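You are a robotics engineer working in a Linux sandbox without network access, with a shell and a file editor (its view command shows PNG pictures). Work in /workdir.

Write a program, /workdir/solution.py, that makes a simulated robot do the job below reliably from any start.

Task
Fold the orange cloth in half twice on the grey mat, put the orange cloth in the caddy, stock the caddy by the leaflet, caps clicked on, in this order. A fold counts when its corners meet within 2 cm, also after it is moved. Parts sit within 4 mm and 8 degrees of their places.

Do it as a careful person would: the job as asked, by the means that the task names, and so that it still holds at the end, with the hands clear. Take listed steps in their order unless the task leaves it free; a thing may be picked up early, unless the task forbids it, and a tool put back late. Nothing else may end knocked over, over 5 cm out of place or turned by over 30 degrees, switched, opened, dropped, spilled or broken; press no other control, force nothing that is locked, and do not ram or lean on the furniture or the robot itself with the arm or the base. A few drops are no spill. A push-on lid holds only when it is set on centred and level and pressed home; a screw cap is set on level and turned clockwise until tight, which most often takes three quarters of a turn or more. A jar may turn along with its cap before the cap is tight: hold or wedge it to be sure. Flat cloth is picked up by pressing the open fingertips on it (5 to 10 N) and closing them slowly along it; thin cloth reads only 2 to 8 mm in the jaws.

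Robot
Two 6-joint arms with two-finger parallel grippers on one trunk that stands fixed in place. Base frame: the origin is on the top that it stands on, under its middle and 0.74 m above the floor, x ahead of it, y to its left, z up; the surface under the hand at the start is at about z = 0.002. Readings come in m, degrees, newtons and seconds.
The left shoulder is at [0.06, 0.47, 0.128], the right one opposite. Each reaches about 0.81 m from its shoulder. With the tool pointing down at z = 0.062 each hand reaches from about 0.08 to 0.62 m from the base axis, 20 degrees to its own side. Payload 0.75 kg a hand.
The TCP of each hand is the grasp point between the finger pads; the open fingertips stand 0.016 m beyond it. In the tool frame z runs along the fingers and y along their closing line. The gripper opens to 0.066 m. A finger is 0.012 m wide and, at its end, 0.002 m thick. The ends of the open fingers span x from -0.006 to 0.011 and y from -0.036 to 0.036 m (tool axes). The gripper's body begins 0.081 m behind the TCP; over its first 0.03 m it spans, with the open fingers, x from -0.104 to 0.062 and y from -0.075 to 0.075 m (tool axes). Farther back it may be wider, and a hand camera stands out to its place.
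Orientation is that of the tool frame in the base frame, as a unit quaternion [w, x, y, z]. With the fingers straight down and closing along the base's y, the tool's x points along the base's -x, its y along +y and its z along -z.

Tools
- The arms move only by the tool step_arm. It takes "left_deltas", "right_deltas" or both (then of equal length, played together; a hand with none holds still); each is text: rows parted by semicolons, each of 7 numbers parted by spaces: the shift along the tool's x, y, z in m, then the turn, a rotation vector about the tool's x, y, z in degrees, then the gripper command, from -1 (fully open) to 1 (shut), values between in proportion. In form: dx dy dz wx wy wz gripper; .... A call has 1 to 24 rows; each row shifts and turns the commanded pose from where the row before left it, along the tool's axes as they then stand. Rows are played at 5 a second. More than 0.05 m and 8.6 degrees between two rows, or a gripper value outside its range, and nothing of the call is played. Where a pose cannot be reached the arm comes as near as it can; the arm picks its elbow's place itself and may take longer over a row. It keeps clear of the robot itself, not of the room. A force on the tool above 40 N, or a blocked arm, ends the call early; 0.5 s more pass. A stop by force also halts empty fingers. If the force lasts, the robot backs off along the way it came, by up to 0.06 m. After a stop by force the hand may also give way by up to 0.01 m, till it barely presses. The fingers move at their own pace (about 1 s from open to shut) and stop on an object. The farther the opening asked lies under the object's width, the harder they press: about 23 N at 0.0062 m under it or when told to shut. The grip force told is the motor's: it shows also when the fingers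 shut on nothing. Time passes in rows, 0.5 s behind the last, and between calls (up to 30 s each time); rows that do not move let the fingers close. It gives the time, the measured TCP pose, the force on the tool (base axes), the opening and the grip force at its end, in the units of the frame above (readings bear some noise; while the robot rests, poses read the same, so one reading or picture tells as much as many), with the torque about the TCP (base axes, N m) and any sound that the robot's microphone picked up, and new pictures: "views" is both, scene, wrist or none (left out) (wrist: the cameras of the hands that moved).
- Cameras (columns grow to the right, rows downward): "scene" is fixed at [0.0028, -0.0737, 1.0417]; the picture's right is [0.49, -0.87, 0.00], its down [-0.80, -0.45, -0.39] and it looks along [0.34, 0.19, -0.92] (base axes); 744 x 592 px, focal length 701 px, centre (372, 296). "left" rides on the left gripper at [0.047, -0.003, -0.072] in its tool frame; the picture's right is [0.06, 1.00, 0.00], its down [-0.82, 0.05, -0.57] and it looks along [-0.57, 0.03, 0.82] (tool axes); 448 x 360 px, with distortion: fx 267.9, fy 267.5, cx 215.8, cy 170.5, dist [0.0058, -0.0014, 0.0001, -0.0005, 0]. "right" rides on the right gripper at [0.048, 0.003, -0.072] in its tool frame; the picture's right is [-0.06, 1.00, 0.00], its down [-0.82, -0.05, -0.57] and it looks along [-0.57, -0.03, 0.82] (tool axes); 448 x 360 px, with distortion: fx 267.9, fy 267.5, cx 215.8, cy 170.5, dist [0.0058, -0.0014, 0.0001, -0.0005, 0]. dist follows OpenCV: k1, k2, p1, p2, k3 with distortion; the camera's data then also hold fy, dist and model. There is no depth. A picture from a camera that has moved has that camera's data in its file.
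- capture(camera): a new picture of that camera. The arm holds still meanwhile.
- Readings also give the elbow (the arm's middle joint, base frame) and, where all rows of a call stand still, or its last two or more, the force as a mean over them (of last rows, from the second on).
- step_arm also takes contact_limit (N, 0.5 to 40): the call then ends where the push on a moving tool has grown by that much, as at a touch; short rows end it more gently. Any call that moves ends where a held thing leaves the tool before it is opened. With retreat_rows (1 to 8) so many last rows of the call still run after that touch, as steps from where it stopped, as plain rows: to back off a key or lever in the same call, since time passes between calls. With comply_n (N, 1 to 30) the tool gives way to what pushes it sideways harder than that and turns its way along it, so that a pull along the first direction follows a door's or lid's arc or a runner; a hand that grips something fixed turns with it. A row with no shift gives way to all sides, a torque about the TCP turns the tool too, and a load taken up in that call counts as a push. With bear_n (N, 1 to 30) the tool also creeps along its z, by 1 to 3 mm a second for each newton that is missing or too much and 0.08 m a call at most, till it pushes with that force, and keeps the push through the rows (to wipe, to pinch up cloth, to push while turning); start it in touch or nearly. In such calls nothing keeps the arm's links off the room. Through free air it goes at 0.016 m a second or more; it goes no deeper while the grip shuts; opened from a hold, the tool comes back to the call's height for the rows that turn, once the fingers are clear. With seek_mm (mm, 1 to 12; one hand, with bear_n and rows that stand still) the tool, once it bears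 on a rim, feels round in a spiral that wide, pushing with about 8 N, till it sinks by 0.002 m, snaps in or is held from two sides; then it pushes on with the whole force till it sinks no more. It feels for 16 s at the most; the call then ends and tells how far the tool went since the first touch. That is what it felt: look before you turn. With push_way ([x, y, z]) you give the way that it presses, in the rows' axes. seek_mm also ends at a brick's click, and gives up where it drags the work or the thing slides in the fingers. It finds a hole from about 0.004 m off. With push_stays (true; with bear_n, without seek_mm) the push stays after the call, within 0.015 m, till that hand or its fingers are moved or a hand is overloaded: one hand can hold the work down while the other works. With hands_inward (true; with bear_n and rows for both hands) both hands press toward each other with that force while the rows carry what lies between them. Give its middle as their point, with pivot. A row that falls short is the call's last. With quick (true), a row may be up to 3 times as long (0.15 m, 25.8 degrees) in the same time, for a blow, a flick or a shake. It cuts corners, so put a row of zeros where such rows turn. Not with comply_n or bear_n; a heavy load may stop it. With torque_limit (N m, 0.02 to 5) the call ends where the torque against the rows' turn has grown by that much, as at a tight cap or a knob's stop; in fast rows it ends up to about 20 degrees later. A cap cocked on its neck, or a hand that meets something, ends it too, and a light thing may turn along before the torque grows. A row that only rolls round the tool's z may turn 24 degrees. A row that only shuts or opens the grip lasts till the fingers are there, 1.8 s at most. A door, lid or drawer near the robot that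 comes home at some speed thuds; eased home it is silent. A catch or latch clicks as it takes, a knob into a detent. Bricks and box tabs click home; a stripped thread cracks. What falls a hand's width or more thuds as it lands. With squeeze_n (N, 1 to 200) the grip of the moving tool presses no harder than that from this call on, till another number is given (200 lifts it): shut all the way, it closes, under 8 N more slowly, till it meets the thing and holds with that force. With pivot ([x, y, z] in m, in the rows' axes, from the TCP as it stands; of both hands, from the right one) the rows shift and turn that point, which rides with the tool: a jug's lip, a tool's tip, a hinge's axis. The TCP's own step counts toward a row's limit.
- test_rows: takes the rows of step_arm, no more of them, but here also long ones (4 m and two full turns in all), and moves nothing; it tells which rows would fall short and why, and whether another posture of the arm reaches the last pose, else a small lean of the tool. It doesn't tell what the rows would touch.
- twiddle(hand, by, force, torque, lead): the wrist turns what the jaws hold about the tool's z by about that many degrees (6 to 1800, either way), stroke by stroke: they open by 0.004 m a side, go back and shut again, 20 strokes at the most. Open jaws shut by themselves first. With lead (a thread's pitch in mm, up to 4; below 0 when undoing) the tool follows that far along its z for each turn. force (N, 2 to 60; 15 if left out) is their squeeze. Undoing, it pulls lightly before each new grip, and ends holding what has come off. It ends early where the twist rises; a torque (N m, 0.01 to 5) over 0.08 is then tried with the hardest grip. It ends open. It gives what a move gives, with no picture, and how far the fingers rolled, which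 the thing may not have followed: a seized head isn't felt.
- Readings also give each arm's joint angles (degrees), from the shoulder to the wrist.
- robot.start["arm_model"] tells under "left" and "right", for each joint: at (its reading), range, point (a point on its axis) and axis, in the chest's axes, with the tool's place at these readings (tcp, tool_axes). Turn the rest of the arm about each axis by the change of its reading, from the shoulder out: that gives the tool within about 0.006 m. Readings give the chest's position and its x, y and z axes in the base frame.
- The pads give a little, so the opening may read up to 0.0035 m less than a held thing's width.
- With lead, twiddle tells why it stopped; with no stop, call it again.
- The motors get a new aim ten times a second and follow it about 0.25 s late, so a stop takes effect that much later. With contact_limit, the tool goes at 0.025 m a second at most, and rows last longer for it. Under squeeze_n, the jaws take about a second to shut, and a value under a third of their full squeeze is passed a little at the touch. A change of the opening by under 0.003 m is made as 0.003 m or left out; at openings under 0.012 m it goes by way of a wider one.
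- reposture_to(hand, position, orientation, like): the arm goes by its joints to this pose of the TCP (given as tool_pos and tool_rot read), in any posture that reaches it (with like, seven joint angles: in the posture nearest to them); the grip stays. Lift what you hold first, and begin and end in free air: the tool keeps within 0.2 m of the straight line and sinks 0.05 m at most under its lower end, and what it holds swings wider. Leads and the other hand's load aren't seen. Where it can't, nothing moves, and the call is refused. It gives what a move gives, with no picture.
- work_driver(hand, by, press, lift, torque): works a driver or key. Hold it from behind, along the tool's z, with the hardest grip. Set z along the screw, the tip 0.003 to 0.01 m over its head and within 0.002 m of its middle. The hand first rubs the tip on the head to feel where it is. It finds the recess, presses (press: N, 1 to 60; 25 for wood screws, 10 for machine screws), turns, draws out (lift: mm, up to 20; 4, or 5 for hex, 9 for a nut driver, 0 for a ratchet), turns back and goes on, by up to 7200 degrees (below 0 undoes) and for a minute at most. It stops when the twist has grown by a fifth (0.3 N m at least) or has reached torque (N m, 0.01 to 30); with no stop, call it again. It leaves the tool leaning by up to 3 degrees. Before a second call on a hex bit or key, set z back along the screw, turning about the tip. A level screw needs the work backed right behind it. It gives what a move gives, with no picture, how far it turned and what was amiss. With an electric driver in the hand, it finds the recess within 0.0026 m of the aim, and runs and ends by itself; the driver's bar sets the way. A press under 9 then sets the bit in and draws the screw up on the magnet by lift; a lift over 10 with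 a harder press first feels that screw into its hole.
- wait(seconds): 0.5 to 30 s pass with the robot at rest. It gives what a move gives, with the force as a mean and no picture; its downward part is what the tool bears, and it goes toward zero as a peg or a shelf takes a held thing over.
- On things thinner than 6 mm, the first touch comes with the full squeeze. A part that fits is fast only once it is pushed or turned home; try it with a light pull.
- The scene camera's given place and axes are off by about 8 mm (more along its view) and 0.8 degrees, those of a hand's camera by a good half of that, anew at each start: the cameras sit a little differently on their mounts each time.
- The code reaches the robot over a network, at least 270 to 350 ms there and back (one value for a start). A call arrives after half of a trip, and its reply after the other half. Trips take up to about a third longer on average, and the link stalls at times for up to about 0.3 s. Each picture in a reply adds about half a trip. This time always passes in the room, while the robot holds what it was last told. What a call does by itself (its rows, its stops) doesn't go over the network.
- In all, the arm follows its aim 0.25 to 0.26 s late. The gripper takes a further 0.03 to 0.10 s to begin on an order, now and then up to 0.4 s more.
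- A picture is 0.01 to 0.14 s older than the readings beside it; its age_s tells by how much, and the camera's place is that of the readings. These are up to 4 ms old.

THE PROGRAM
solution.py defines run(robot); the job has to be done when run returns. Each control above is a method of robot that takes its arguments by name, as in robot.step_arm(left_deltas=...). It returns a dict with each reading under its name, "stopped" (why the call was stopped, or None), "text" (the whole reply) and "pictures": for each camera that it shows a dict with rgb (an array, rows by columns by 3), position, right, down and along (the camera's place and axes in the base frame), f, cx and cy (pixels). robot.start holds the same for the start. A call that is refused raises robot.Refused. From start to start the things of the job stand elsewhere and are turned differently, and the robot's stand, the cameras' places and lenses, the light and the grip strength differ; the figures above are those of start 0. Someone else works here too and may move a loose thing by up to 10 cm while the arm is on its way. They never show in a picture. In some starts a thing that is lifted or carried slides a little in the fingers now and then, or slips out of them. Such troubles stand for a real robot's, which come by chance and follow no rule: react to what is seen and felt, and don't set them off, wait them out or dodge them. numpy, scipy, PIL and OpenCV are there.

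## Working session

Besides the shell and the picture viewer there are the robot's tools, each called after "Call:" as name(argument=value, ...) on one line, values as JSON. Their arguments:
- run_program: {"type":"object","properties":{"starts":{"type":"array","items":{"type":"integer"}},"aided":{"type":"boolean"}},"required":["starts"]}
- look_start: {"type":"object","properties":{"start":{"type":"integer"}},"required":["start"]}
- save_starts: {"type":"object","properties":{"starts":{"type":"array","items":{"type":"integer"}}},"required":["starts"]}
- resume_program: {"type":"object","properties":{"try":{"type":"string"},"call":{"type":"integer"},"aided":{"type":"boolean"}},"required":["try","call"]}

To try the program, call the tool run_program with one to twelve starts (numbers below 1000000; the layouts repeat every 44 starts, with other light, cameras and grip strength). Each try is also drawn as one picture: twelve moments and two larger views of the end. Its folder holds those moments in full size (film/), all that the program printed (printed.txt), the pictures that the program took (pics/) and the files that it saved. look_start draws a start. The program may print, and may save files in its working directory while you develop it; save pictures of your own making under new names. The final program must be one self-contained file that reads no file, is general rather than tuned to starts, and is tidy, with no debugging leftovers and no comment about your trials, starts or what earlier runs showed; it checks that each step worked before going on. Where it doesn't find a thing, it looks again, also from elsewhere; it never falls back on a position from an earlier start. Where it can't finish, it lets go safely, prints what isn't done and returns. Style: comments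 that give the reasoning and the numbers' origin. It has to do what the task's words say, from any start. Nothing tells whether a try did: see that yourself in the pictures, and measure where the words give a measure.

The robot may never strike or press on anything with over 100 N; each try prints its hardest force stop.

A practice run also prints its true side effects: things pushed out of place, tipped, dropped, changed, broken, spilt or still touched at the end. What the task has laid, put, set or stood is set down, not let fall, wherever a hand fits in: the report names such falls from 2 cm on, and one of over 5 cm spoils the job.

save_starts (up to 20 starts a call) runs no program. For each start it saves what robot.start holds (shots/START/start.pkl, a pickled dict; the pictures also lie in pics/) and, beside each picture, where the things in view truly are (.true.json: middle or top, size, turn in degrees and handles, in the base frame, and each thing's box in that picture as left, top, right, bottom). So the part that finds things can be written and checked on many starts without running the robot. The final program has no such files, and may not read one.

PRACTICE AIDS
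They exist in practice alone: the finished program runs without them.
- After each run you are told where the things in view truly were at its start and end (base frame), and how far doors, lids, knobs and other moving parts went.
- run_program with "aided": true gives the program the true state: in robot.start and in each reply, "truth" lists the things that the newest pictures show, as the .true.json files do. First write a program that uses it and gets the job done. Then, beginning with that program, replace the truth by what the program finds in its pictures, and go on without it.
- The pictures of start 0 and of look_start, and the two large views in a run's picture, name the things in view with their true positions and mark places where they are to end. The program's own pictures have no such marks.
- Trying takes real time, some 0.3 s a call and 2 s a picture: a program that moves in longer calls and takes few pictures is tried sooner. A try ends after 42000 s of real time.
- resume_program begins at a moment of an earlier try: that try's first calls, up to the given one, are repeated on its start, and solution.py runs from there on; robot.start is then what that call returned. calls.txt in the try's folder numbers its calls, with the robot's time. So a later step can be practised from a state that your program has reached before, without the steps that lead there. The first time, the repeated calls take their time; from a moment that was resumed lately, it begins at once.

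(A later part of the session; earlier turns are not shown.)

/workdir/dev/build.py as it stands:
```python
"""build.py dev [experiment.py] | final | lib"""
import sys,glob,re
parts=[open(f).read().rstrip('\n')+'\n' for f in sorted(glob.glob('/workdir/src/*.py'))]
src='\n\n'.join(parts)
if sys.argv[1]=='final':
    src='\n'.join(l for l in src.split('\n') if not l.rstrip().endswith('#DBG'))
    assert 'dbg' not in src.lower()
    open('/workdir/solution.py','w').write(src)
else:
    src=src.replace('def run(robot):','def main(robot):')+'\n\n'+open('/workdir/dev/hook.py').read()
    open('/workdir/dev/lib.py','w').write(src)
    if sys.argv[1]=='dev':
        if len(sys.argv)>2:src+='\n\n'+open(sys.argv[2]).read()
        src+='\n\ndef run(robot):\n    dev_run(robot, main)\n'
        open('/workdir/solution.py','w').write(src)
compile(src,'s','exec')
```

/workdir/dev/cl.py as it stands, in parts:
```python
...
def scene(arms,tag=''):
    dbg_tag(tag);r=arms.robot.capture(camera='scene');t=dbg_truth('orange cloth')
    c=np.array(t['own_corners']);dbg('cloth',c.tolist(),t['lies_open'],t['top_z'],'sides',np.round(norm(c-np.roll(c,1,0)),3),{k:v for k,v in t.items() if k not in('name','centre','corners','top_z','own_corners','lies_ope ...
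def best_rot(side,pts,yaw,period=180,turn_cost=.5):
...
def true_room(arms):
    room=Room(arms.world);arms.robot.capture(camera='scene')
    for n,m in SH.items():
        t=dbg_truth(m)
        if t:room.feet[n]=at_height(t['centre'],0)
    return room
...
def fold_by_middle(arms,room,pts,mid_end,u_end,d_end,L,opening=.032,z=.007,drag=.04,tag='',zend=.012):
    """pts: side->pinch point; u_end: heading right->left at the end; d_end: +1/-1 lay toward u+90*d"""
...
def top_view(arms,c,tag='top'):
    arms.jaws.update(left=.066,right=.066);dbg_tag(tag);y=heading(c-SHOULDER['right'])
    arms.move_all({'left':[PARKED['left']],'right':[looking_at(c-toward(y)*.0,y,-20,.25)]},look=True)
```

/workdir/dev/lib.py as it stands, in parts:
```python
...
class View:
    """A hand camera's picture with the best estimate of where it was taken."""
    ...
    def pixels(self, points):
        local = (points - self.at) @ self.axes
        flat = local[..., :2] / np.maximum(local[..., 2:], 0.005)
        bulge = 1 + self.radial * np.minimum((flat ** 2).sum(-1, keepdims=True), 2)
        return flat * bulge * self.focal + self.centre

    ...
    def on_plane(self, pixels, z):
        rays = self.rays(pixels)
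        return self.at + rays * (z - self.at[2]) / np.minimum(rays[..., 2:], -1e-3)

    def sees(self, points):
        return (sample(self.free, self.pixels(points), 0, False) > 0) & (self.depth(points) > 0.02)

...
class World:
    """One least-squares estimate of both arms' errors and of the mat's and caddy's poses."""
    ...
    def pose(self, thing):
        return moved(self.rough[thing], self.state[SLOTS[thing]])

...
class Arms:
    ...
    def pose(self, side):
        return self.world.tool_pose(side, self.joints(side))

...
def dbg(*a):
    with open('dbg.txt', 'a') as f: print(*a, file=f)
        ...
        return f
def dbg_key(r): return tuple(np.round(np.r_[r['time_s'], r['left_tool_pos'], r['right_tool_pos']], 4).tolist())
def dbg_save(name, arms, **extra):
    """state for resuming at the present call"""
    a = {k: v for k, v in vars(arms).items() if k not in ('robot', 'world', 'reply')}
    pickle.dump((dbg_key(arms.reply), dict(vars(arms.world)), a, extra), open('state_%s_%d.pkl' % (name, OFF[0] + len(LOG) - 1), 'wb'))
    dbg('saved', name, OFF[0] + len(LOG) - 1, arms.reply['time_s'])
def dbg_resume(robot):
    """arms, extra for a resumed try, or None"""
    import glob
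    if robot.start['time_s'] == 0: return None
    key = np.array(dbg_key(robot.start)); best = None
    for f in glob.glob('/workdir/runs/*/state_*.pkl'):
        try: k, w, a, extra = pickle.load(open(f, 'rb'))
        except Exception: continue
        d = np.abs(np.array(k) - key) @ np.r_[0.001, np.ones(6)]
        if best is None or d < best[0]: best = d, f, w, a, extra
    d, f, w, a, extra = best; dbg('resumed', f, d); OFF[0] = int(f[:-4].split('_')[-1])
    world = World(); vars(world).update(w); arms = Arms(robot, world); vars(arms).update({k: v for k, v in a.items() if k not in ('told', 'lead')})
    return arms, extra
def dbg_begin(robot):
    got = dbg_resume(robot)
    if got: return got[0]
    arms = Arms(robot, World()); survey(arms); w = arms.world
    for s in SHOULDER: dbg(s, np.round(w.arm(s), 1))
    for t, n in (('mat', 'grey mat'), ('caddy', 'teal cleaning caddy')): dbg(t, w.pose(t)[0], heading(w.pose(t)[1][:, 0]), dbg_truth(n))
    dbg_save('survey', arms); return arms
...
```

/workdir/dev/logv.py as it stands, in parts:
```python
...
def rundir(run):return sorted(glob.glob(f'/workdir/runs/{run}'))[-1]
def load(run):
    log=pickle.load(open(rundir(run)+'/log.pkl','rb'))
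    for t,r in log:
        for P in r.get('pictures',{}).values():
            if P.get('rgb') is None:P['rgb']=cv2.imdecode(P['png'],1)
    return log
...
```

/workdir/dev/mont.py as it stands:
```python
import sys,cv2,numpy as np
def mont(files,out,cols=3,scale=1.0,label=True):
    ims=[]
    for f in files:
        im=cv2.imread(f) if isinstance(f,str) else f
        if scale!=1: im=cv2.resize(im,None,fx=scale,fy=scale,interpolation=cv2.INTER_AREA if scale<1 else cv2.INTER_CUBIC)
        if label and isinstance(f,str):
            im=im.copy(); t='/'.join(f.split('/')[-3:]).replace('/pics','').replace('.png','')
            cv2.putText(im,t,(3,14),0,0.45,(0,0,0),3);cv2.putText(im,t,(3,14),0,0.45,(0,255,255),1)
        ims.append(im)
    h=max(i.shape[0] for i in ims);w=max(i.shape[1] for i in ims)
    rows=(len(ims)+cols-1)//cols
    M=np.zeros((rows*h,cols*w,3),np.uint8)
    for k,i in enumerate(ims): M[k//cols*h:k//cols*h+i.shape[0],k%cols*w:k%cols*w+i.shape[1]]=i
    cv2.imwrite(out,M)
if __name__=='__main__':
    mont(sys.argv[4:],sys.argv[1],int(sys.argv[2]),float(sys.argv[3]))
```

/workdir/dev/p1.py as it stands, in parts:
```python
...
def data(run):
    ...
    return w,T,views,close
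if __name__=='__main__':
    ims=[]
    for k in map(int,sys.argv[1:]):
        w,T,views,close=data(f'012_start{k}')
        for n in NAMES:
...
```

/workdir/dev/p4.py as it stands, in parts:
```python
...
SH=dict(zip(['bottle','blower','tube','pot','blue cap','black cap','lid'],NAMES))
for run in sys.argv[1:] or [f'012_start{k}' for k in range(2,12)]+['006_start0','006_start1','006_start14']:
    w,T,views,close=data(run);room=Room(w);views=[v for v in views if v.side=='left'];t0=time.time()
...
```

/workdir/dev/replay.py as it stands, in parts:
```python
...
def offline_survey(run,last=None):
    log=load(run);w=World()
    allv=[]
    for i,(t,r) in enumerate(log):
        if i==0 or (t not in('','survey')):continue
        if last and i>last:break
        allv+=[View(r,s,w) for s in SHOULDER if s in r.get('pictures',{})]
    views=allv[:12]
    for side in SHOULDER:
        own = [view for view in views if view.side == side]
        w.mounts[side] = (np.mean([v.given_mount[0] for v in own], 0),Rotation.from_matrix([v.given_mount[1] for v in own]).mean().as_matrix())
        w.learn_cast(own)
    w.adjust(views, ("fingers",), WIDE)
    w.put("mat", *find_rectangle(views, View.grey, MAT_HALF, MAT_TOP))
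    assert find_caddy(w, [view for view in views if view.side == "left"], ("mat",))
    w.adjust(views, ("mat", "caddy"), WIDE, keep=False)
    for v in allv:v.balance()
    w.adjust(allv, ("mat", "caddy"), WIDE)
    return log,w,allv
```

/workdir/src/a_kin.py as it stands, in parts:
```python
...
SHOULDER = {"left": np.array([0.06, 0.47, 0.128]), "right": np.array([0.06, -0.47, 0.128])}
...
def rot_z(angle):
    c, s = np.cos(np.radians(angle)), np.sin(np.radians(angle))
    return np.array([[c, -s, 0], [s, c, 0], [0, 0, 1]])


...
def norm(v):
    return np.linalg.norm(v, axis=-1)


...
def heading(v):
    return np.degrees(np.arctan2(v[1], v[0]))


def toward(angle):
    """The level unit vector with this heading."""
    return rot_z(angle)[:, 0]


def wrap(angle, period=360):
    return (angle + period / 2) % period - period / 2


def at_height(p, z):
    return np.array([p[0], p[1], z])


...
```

View /workdir/dev/v/a.png

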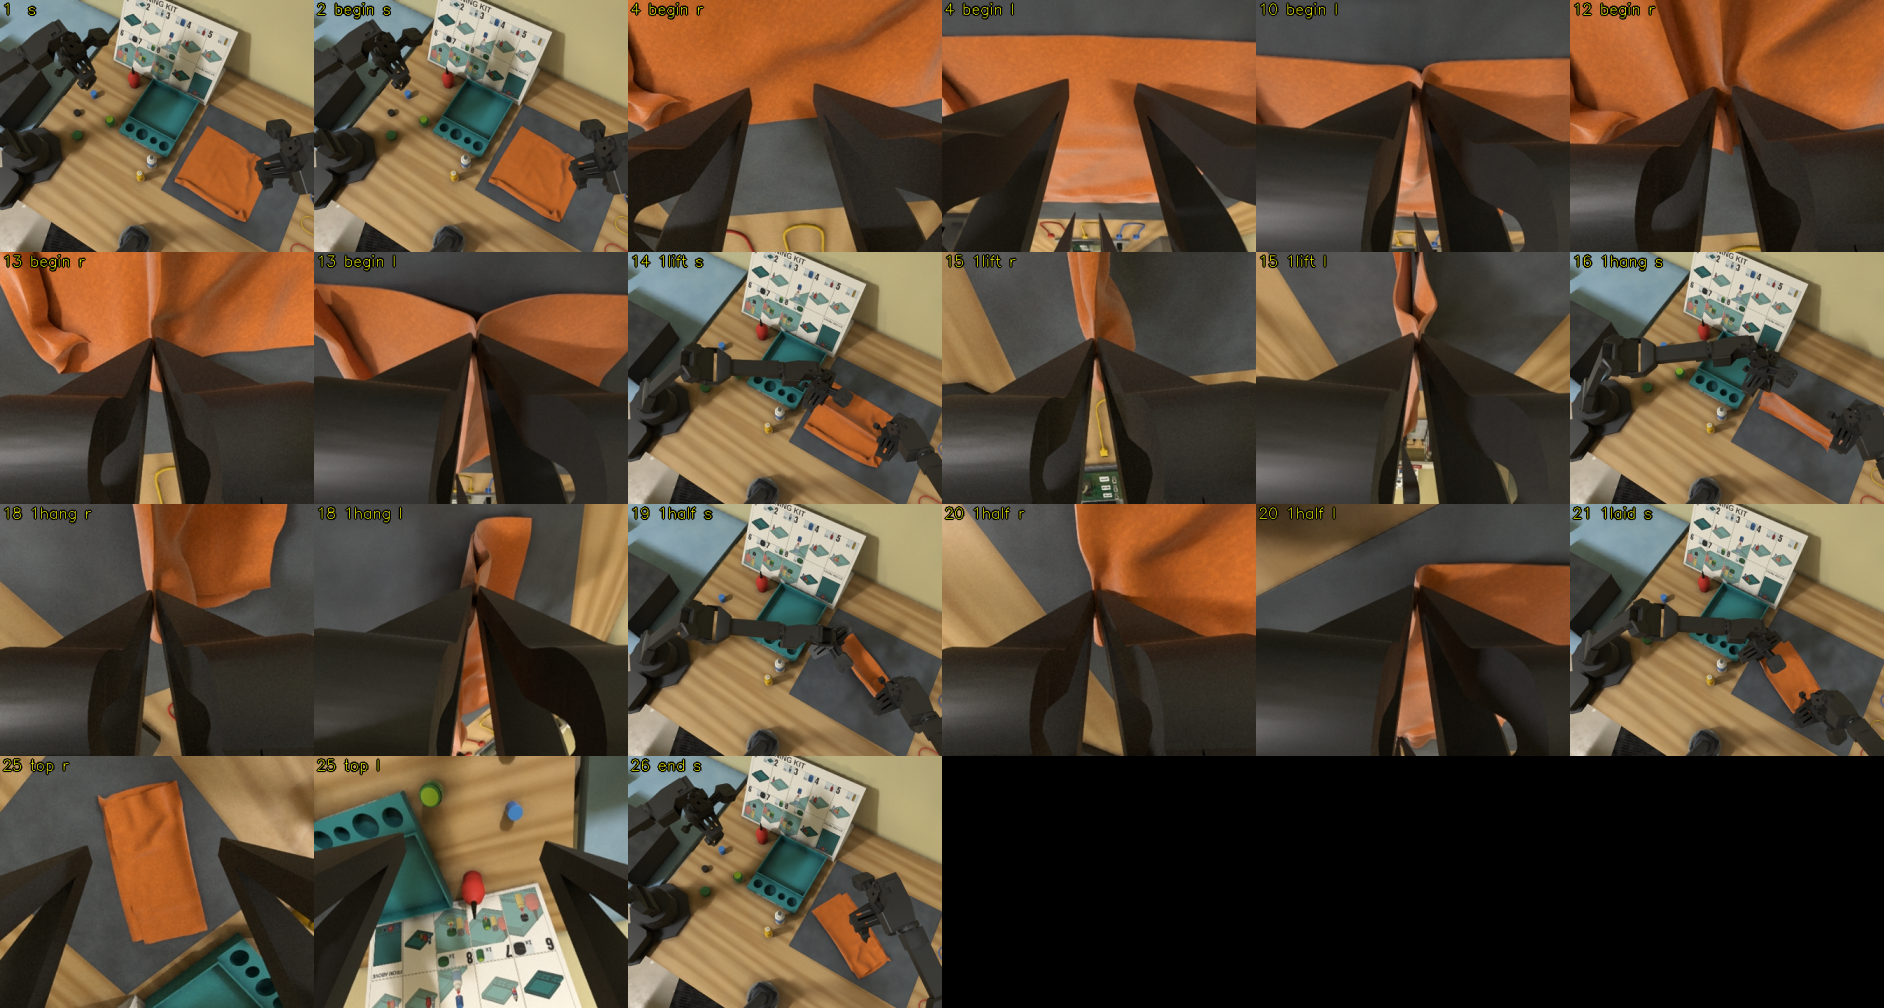

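```bash
cd /workdir; cat > dev/top.py <<'E'
"""top.py run idx,idx cx cy [half] : rectified wrist views with true corners"""
import sys;sys.path.insert(0,'/workdir/dev')
from replay import *
import glob
def world_of(run):
    fs=glob.glob(rundir(run)+'/state_*.pkl')
    if not fs:fs=[open(rundir(run)+'/dbg.txt').readline().split()[1]]
    k,wd,a,e=pickle.load(open(sorted(fs)[-1],'rb'));w=World();vars(w).update(wd);return w
def rect(v,c,half=.19,cell=.0005,z=.004):
    u=np.arange(half,-half,-cell);X,Y=np.meshgrid(c[0]+u,c[1]+u,indexing='ij');P=np.stack([X,Y,X*0+z],-1);px=v.pixels(P).astype(np.float32)
    im=cv2.remap(np.ascontiguousarray(v.rgb[...,::-1]),px[...,0],px[...,1],cv2.INTER_CUBIC)
    return im,lambda p:(int((c[1]+half-p[1])/cell),int((c[0]+half-p[0])/cell))
if __name__=='__main__':
    run=sys.argv[1];log=load(run);w=world_of(run);ims=[];half=float(sys.argv[3]) if len(sys.argv)>3 else .19
    for i,(t,r) in enumerate(log):
        if not(t.startswith(sys.argv[2]) or str(i) in sys.argv[2].split(',')):continue
        for s in SHOULDER:
            T=[x for x in r.get('truth',[]) if x['name']=='orange cloth']
            if s in r.get('pictures',{}) and T and 'left_tool_pos' in r:
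                v=View(r,s,w);T=T[0]
                if not v.sees(np.array([T['centre']]))[0]:continue
                im,f=rect(v,T['centre'],half,half/(int(sys.argv[4]) if len(sys.argv)>4 else 380))
                for k,p in enumerate(T['own_corners']):cv2.circle(im,f(p),3,(0,255,0),1);cv2.putText(im,str(k),f(p),0,.5,(255,255,255),1)
                cv2.putText(im,f'{i} {t} {s}',(3,20),0,.7,(0,255,255),2);ims.append(im)
    mont(ims,'/workdir/dev/v/a.png',min(len(ims),int(sys.argv[5]) if len(sys.argv)>5 else 3));print(len(ims))
E
python dev/top.py 015_start0 top 0.19 450
```

```text
1
```

View /workdir/dev/v/a.png

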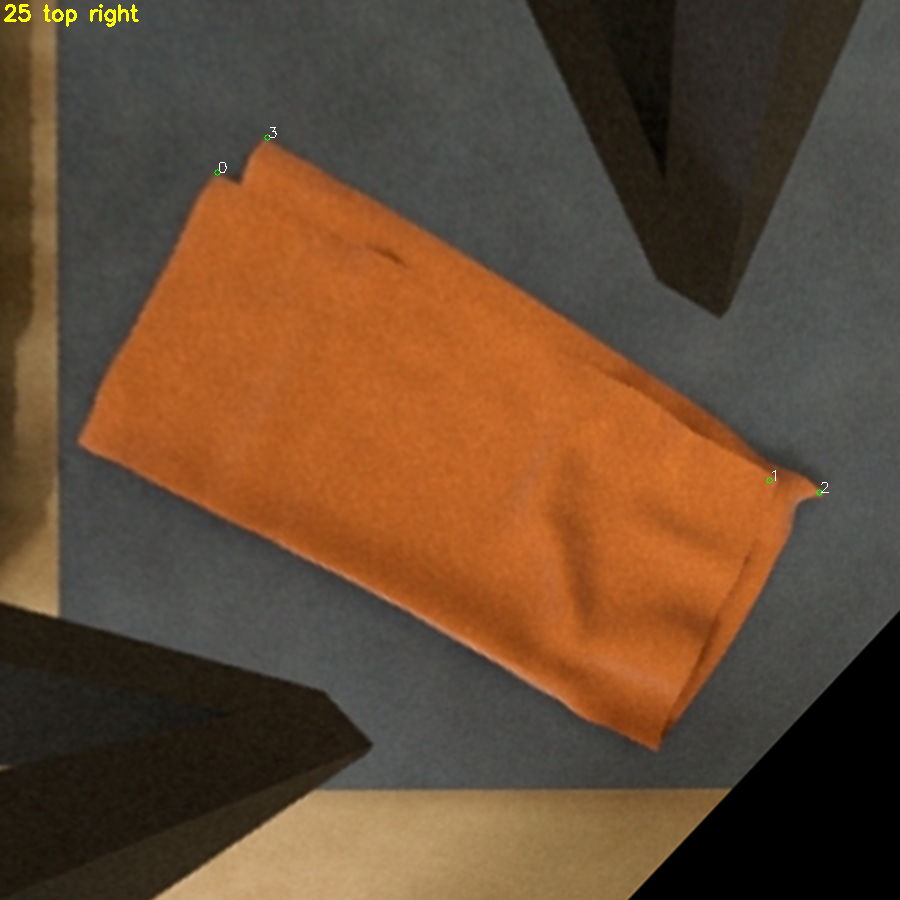

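```bash
cd /workdir; cat > dev/x9.py <<'E'
exec(open('/workdir/dev/cl.py').read())
def main(robot):
    arms=dbg_begin(robot);w=arms.world;room=true_room(arms);scene(arms,'begin')
    A=np.array([.266,-.117,0]);e=toward(152)
    pts={'left':A-e*.012,'right':A-e*.112}
    fold_by_middle(arms,room,pts,np.array([.37,-.06,0]),140,-1,.14,tag='2',opening=.036,z=.009,zend=.014)
    top_view(arms,np.array([.33,-.11,0]));dbg_save('fold2',arms);scene(arms,'end')
E
python dev/build.py dev dev/x9.py
```

```text
(no output)
```

Call:
resume_program(try="015_start0", call=70, aided=true)

```text
start 0: the program ran to its end; ended at 262 s after 25 calls; force stops 0; side effects: none; picture: runs/016_start0/film.png
truly, at the start (base frame, m): orange cloth middle [0.381, -0.173, 0.019], its own corners [[0.276, -0.209, 0.003], [0.348, -0.218, 0.003], [0.462, -0.253, 0.005], [0.412, -0.032, 0.004]], 42% lying open; grey mat top [0.375, -0.195, 0.002], turned -90.0 degrees; caddy top [0.446, 0.15, 0.004], turned -90.0 degrees; white spray bottle middle [0.246, 0.084, 0.048], turned -31.0 degrees; red air blower middle [0.496, 0.309, 0.059], turned -15.0 degrees; yellow swab tube middle [0.184, 0.092, 0.039], turned -4.0 degrees; green putty pot middle [0.306, 0.296, 0.022], turned 154.0 degrees; blue bottle cap middle [0.372, 0.416, 0.015], turned -125.0 degrees; black tube cap middle [0.277, 0.429, 0.009], turned 158.0 degrees; green pot lid middle [0.203, 0.375, 0.008], turned 68.0 degrees; teal cleaning caddy middle [0.415, 0.15, 0.017], turned -90.0 degrees; leaflet middle [0.644, 0.235, 0.133], turned -90.0 degrees
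truly, at the end (base frame, m): orange cloth middle [0.303, -0.101, 0.013], its own corners [[0.357, -0.186, 0.007], [0.357, -0.183, 0.01], [0.238, -0.178, 0.003], [0.259, -0.142, 0.003]], 32% lying open; grey mat top [0.375, -0.195, 0.002], turned -90.0 degrees; caddy top [0.446, 0.15, 0.004], turned -90.0 degrees; white spray bottle middle [0.246, 0.084, 0.048], turned -31.0 degrees; red air blower middle [0.496, 0.309, 0.059], turned -15.0 degrees; yellow swab tube middle [0.184, 0.092, 0.039], turned -4.0 degrees; green putty pot middle [0.306, 0.296, 0.022], turned 154.0 degrees; blue bottle cap middle [0.372, 0.416, 0.015], turned -125.0 degrees; black tube cap middle [0.277, 0.429, 0.009], turned 158.0 degrees; green pot lid middle [0.203, 0.375, 0.008], turned 68.0 degrees; teal cleaning caddy middle [0.415, 0.15, 0.017], turned -90.0 degrees; leaflet middle [0.644, 0.235, 0.133], turned -90.0 degrees; yellow data lead middle [0.33, -0.503, 0.002]; blue data lead middle [0.427, -0.503, 0.002]
```

```bash
cd /workdir; grep -E "^(cloth|choose|saved)|bear|stopped" runs/016_start0/dbg.txt | cut -c1-140; python dev/logv.py 016_start0 3-200 6 0.7
```

```text
cloth [[0.444, -0.053, 0.003], [0.314, -0.286, 0.018], [0.309, -0.307, 0.008], [0.459, -0.074, 0.003]] 0.53 0.018 sides [0.026 0.267 0.024 0
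choose [ 20. -28.  40.   0.] [  0. -28.   0.   0.] 0.033
  9  222 l n4 [ 0.2801 -0.1226  0.0104] e [ 2.7  0.4 -4.4 -0.1 -0.1  0.2] F [0.3, 1.1, 3.7] op 0.0357 0.0 {'bear_n': 5, 'push_way': [0.6457,
 10  224 l n1 [ 0.2781 -0.125   0.0099] e [-2.1 -2.3 -0.6 -0.3 -0.5 -0.6] F [-1.0, 4.6, 5.2] op 0.002 22.9 {'bear_n': 5, 'push_way': [0.6457
 11  225 r n4 [ 0.366  -0.1685  0.0045] e [ 0.2  0.1 -5.7  0.1 -0.1  0. ] F [-0.9, -1.2, 10.4] op 0.0364 0.9 {'bear_n': 5, 'push_way': [0.00
 12  231 r n1 [ 0.3666 -0.1685  0.0045] e [ 0.5  0.  -0.   0.1 -0.3 -0.1] F [0.9, 0.8, 6.8] op 0.0037 9.7 {'bear_n': 5, 'push_way': [0.005, 
cloth [[0.436, -0.087, 0.007], [0.328, -0.265, 0.017], [0.305, -0.302, 0.008], [0.454, -0.072, 0.003]] 0.48 0.047 sides [0.024 0.208 0.044 0
choose [ 29. -28.  40. -15.] [  0. -28.   0.   0.] 0.033
cloth [[0.375, -0.186, 0.057], [0.374, -0.19, 0.062], [0.276, -0.199, 0.003], [0.355, -0.097, 0.003]] 0.16 0.18 sides [0.106 0.006 0.115 0.1
saved hang 86 237.6
choose [ 38. -40.  40. -30.] [  0. -40.   0.   0.] 0.044
choose [ 17.5 -40.   35.    0. ] [  0. -40.   0.   0.] 0.024
cloth [[0.332, -0.215, 0.006], [0.32, -0.218, 0.01], [0.242, -0.19, 0.005], [0.26, -0.141, 0.003]] 0.24 0.08 sides [0.103 0.013 0.083 0.052]
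choose [ 17.5 -40.   35.    0. ] [  0. -40.   0.   0.] 0.024
choose [ 10. -40.  20.   0.] [ 12.5 -40.  -25.    0. ] 0.023
cloth [[0.358, -0.186, 0.006], [0.357, -0.183, 0.01], [0.238, -0.178, 0.003], [0.259, -0.142, 0.003]] 0.3 0.042 sides [0.108 0.005 0.119 0.0
saved fold2 94 261.0
cloth [[0.357, -0.186, 0.007], [0.357, -0.183, 0.01], [0.238, -0.178, 0.003], [0.259, -0.142, 0.003]] 0.32 0.036 sides [0.107 0.004 0.119 0.
19
```

View /workdir/dev/v/a.png

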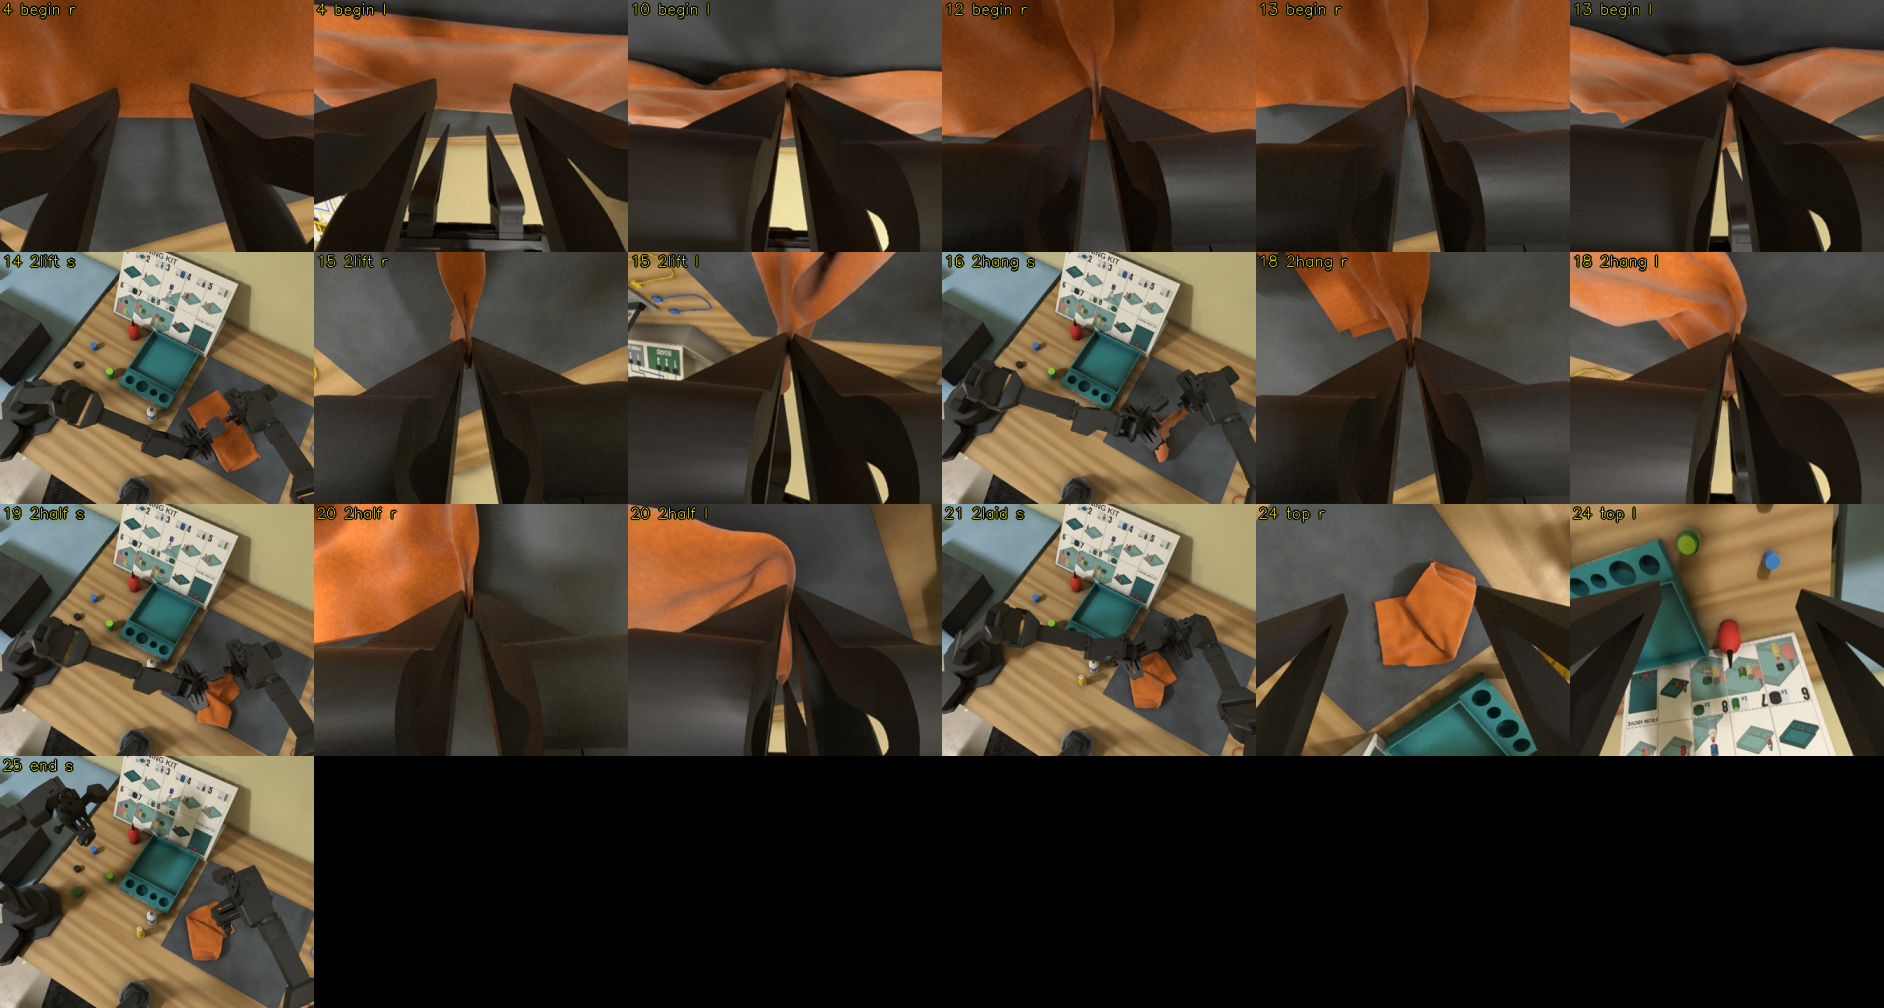

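```bash
cd /workdir; cat > dev/c1.py <<'E'
from p1 import *
from top import rect
ims=[]
for run in [f'012_start{k}' for k in range(2,12)]+['006_start0','006_start1']:
    w,T,views,close=data(run);t=T['orange cloth'];m=T['grey mat'];p,R=w.pose('mat');A=rot_z(wrap(heading(R[:,0])-90,180));F=lambda q:at_height(p+A@(np.array(q)-m['top']),q[2])
    c=F(t['centre']);ring=np.array([c+toward(a)*.13 for a in range(0,360,20)])
    v=max(views,key=lambda v:v.sees(ring).mean()-.3*norm((v.at-c)[:2]))
    im,f=rect(v,c,.17,.17/225,.01)
    for k,q in enumerate(t['own_corners']):
        q=v.on_plane(v.pixels(F(q)),.01);cv2.circle(im,f(q),4,(0,255,0),1);cv2.putText(im,str(k),f(q),0,.6,(255,255,255),2)
    cv2.putText(im,run[4:],(3,20),0,.7,(0,255,255),2);ims.append(im)
mont(ims,'dev/v/a.png',4)
E
python dev/c1.py
```

```text
(no output)
```

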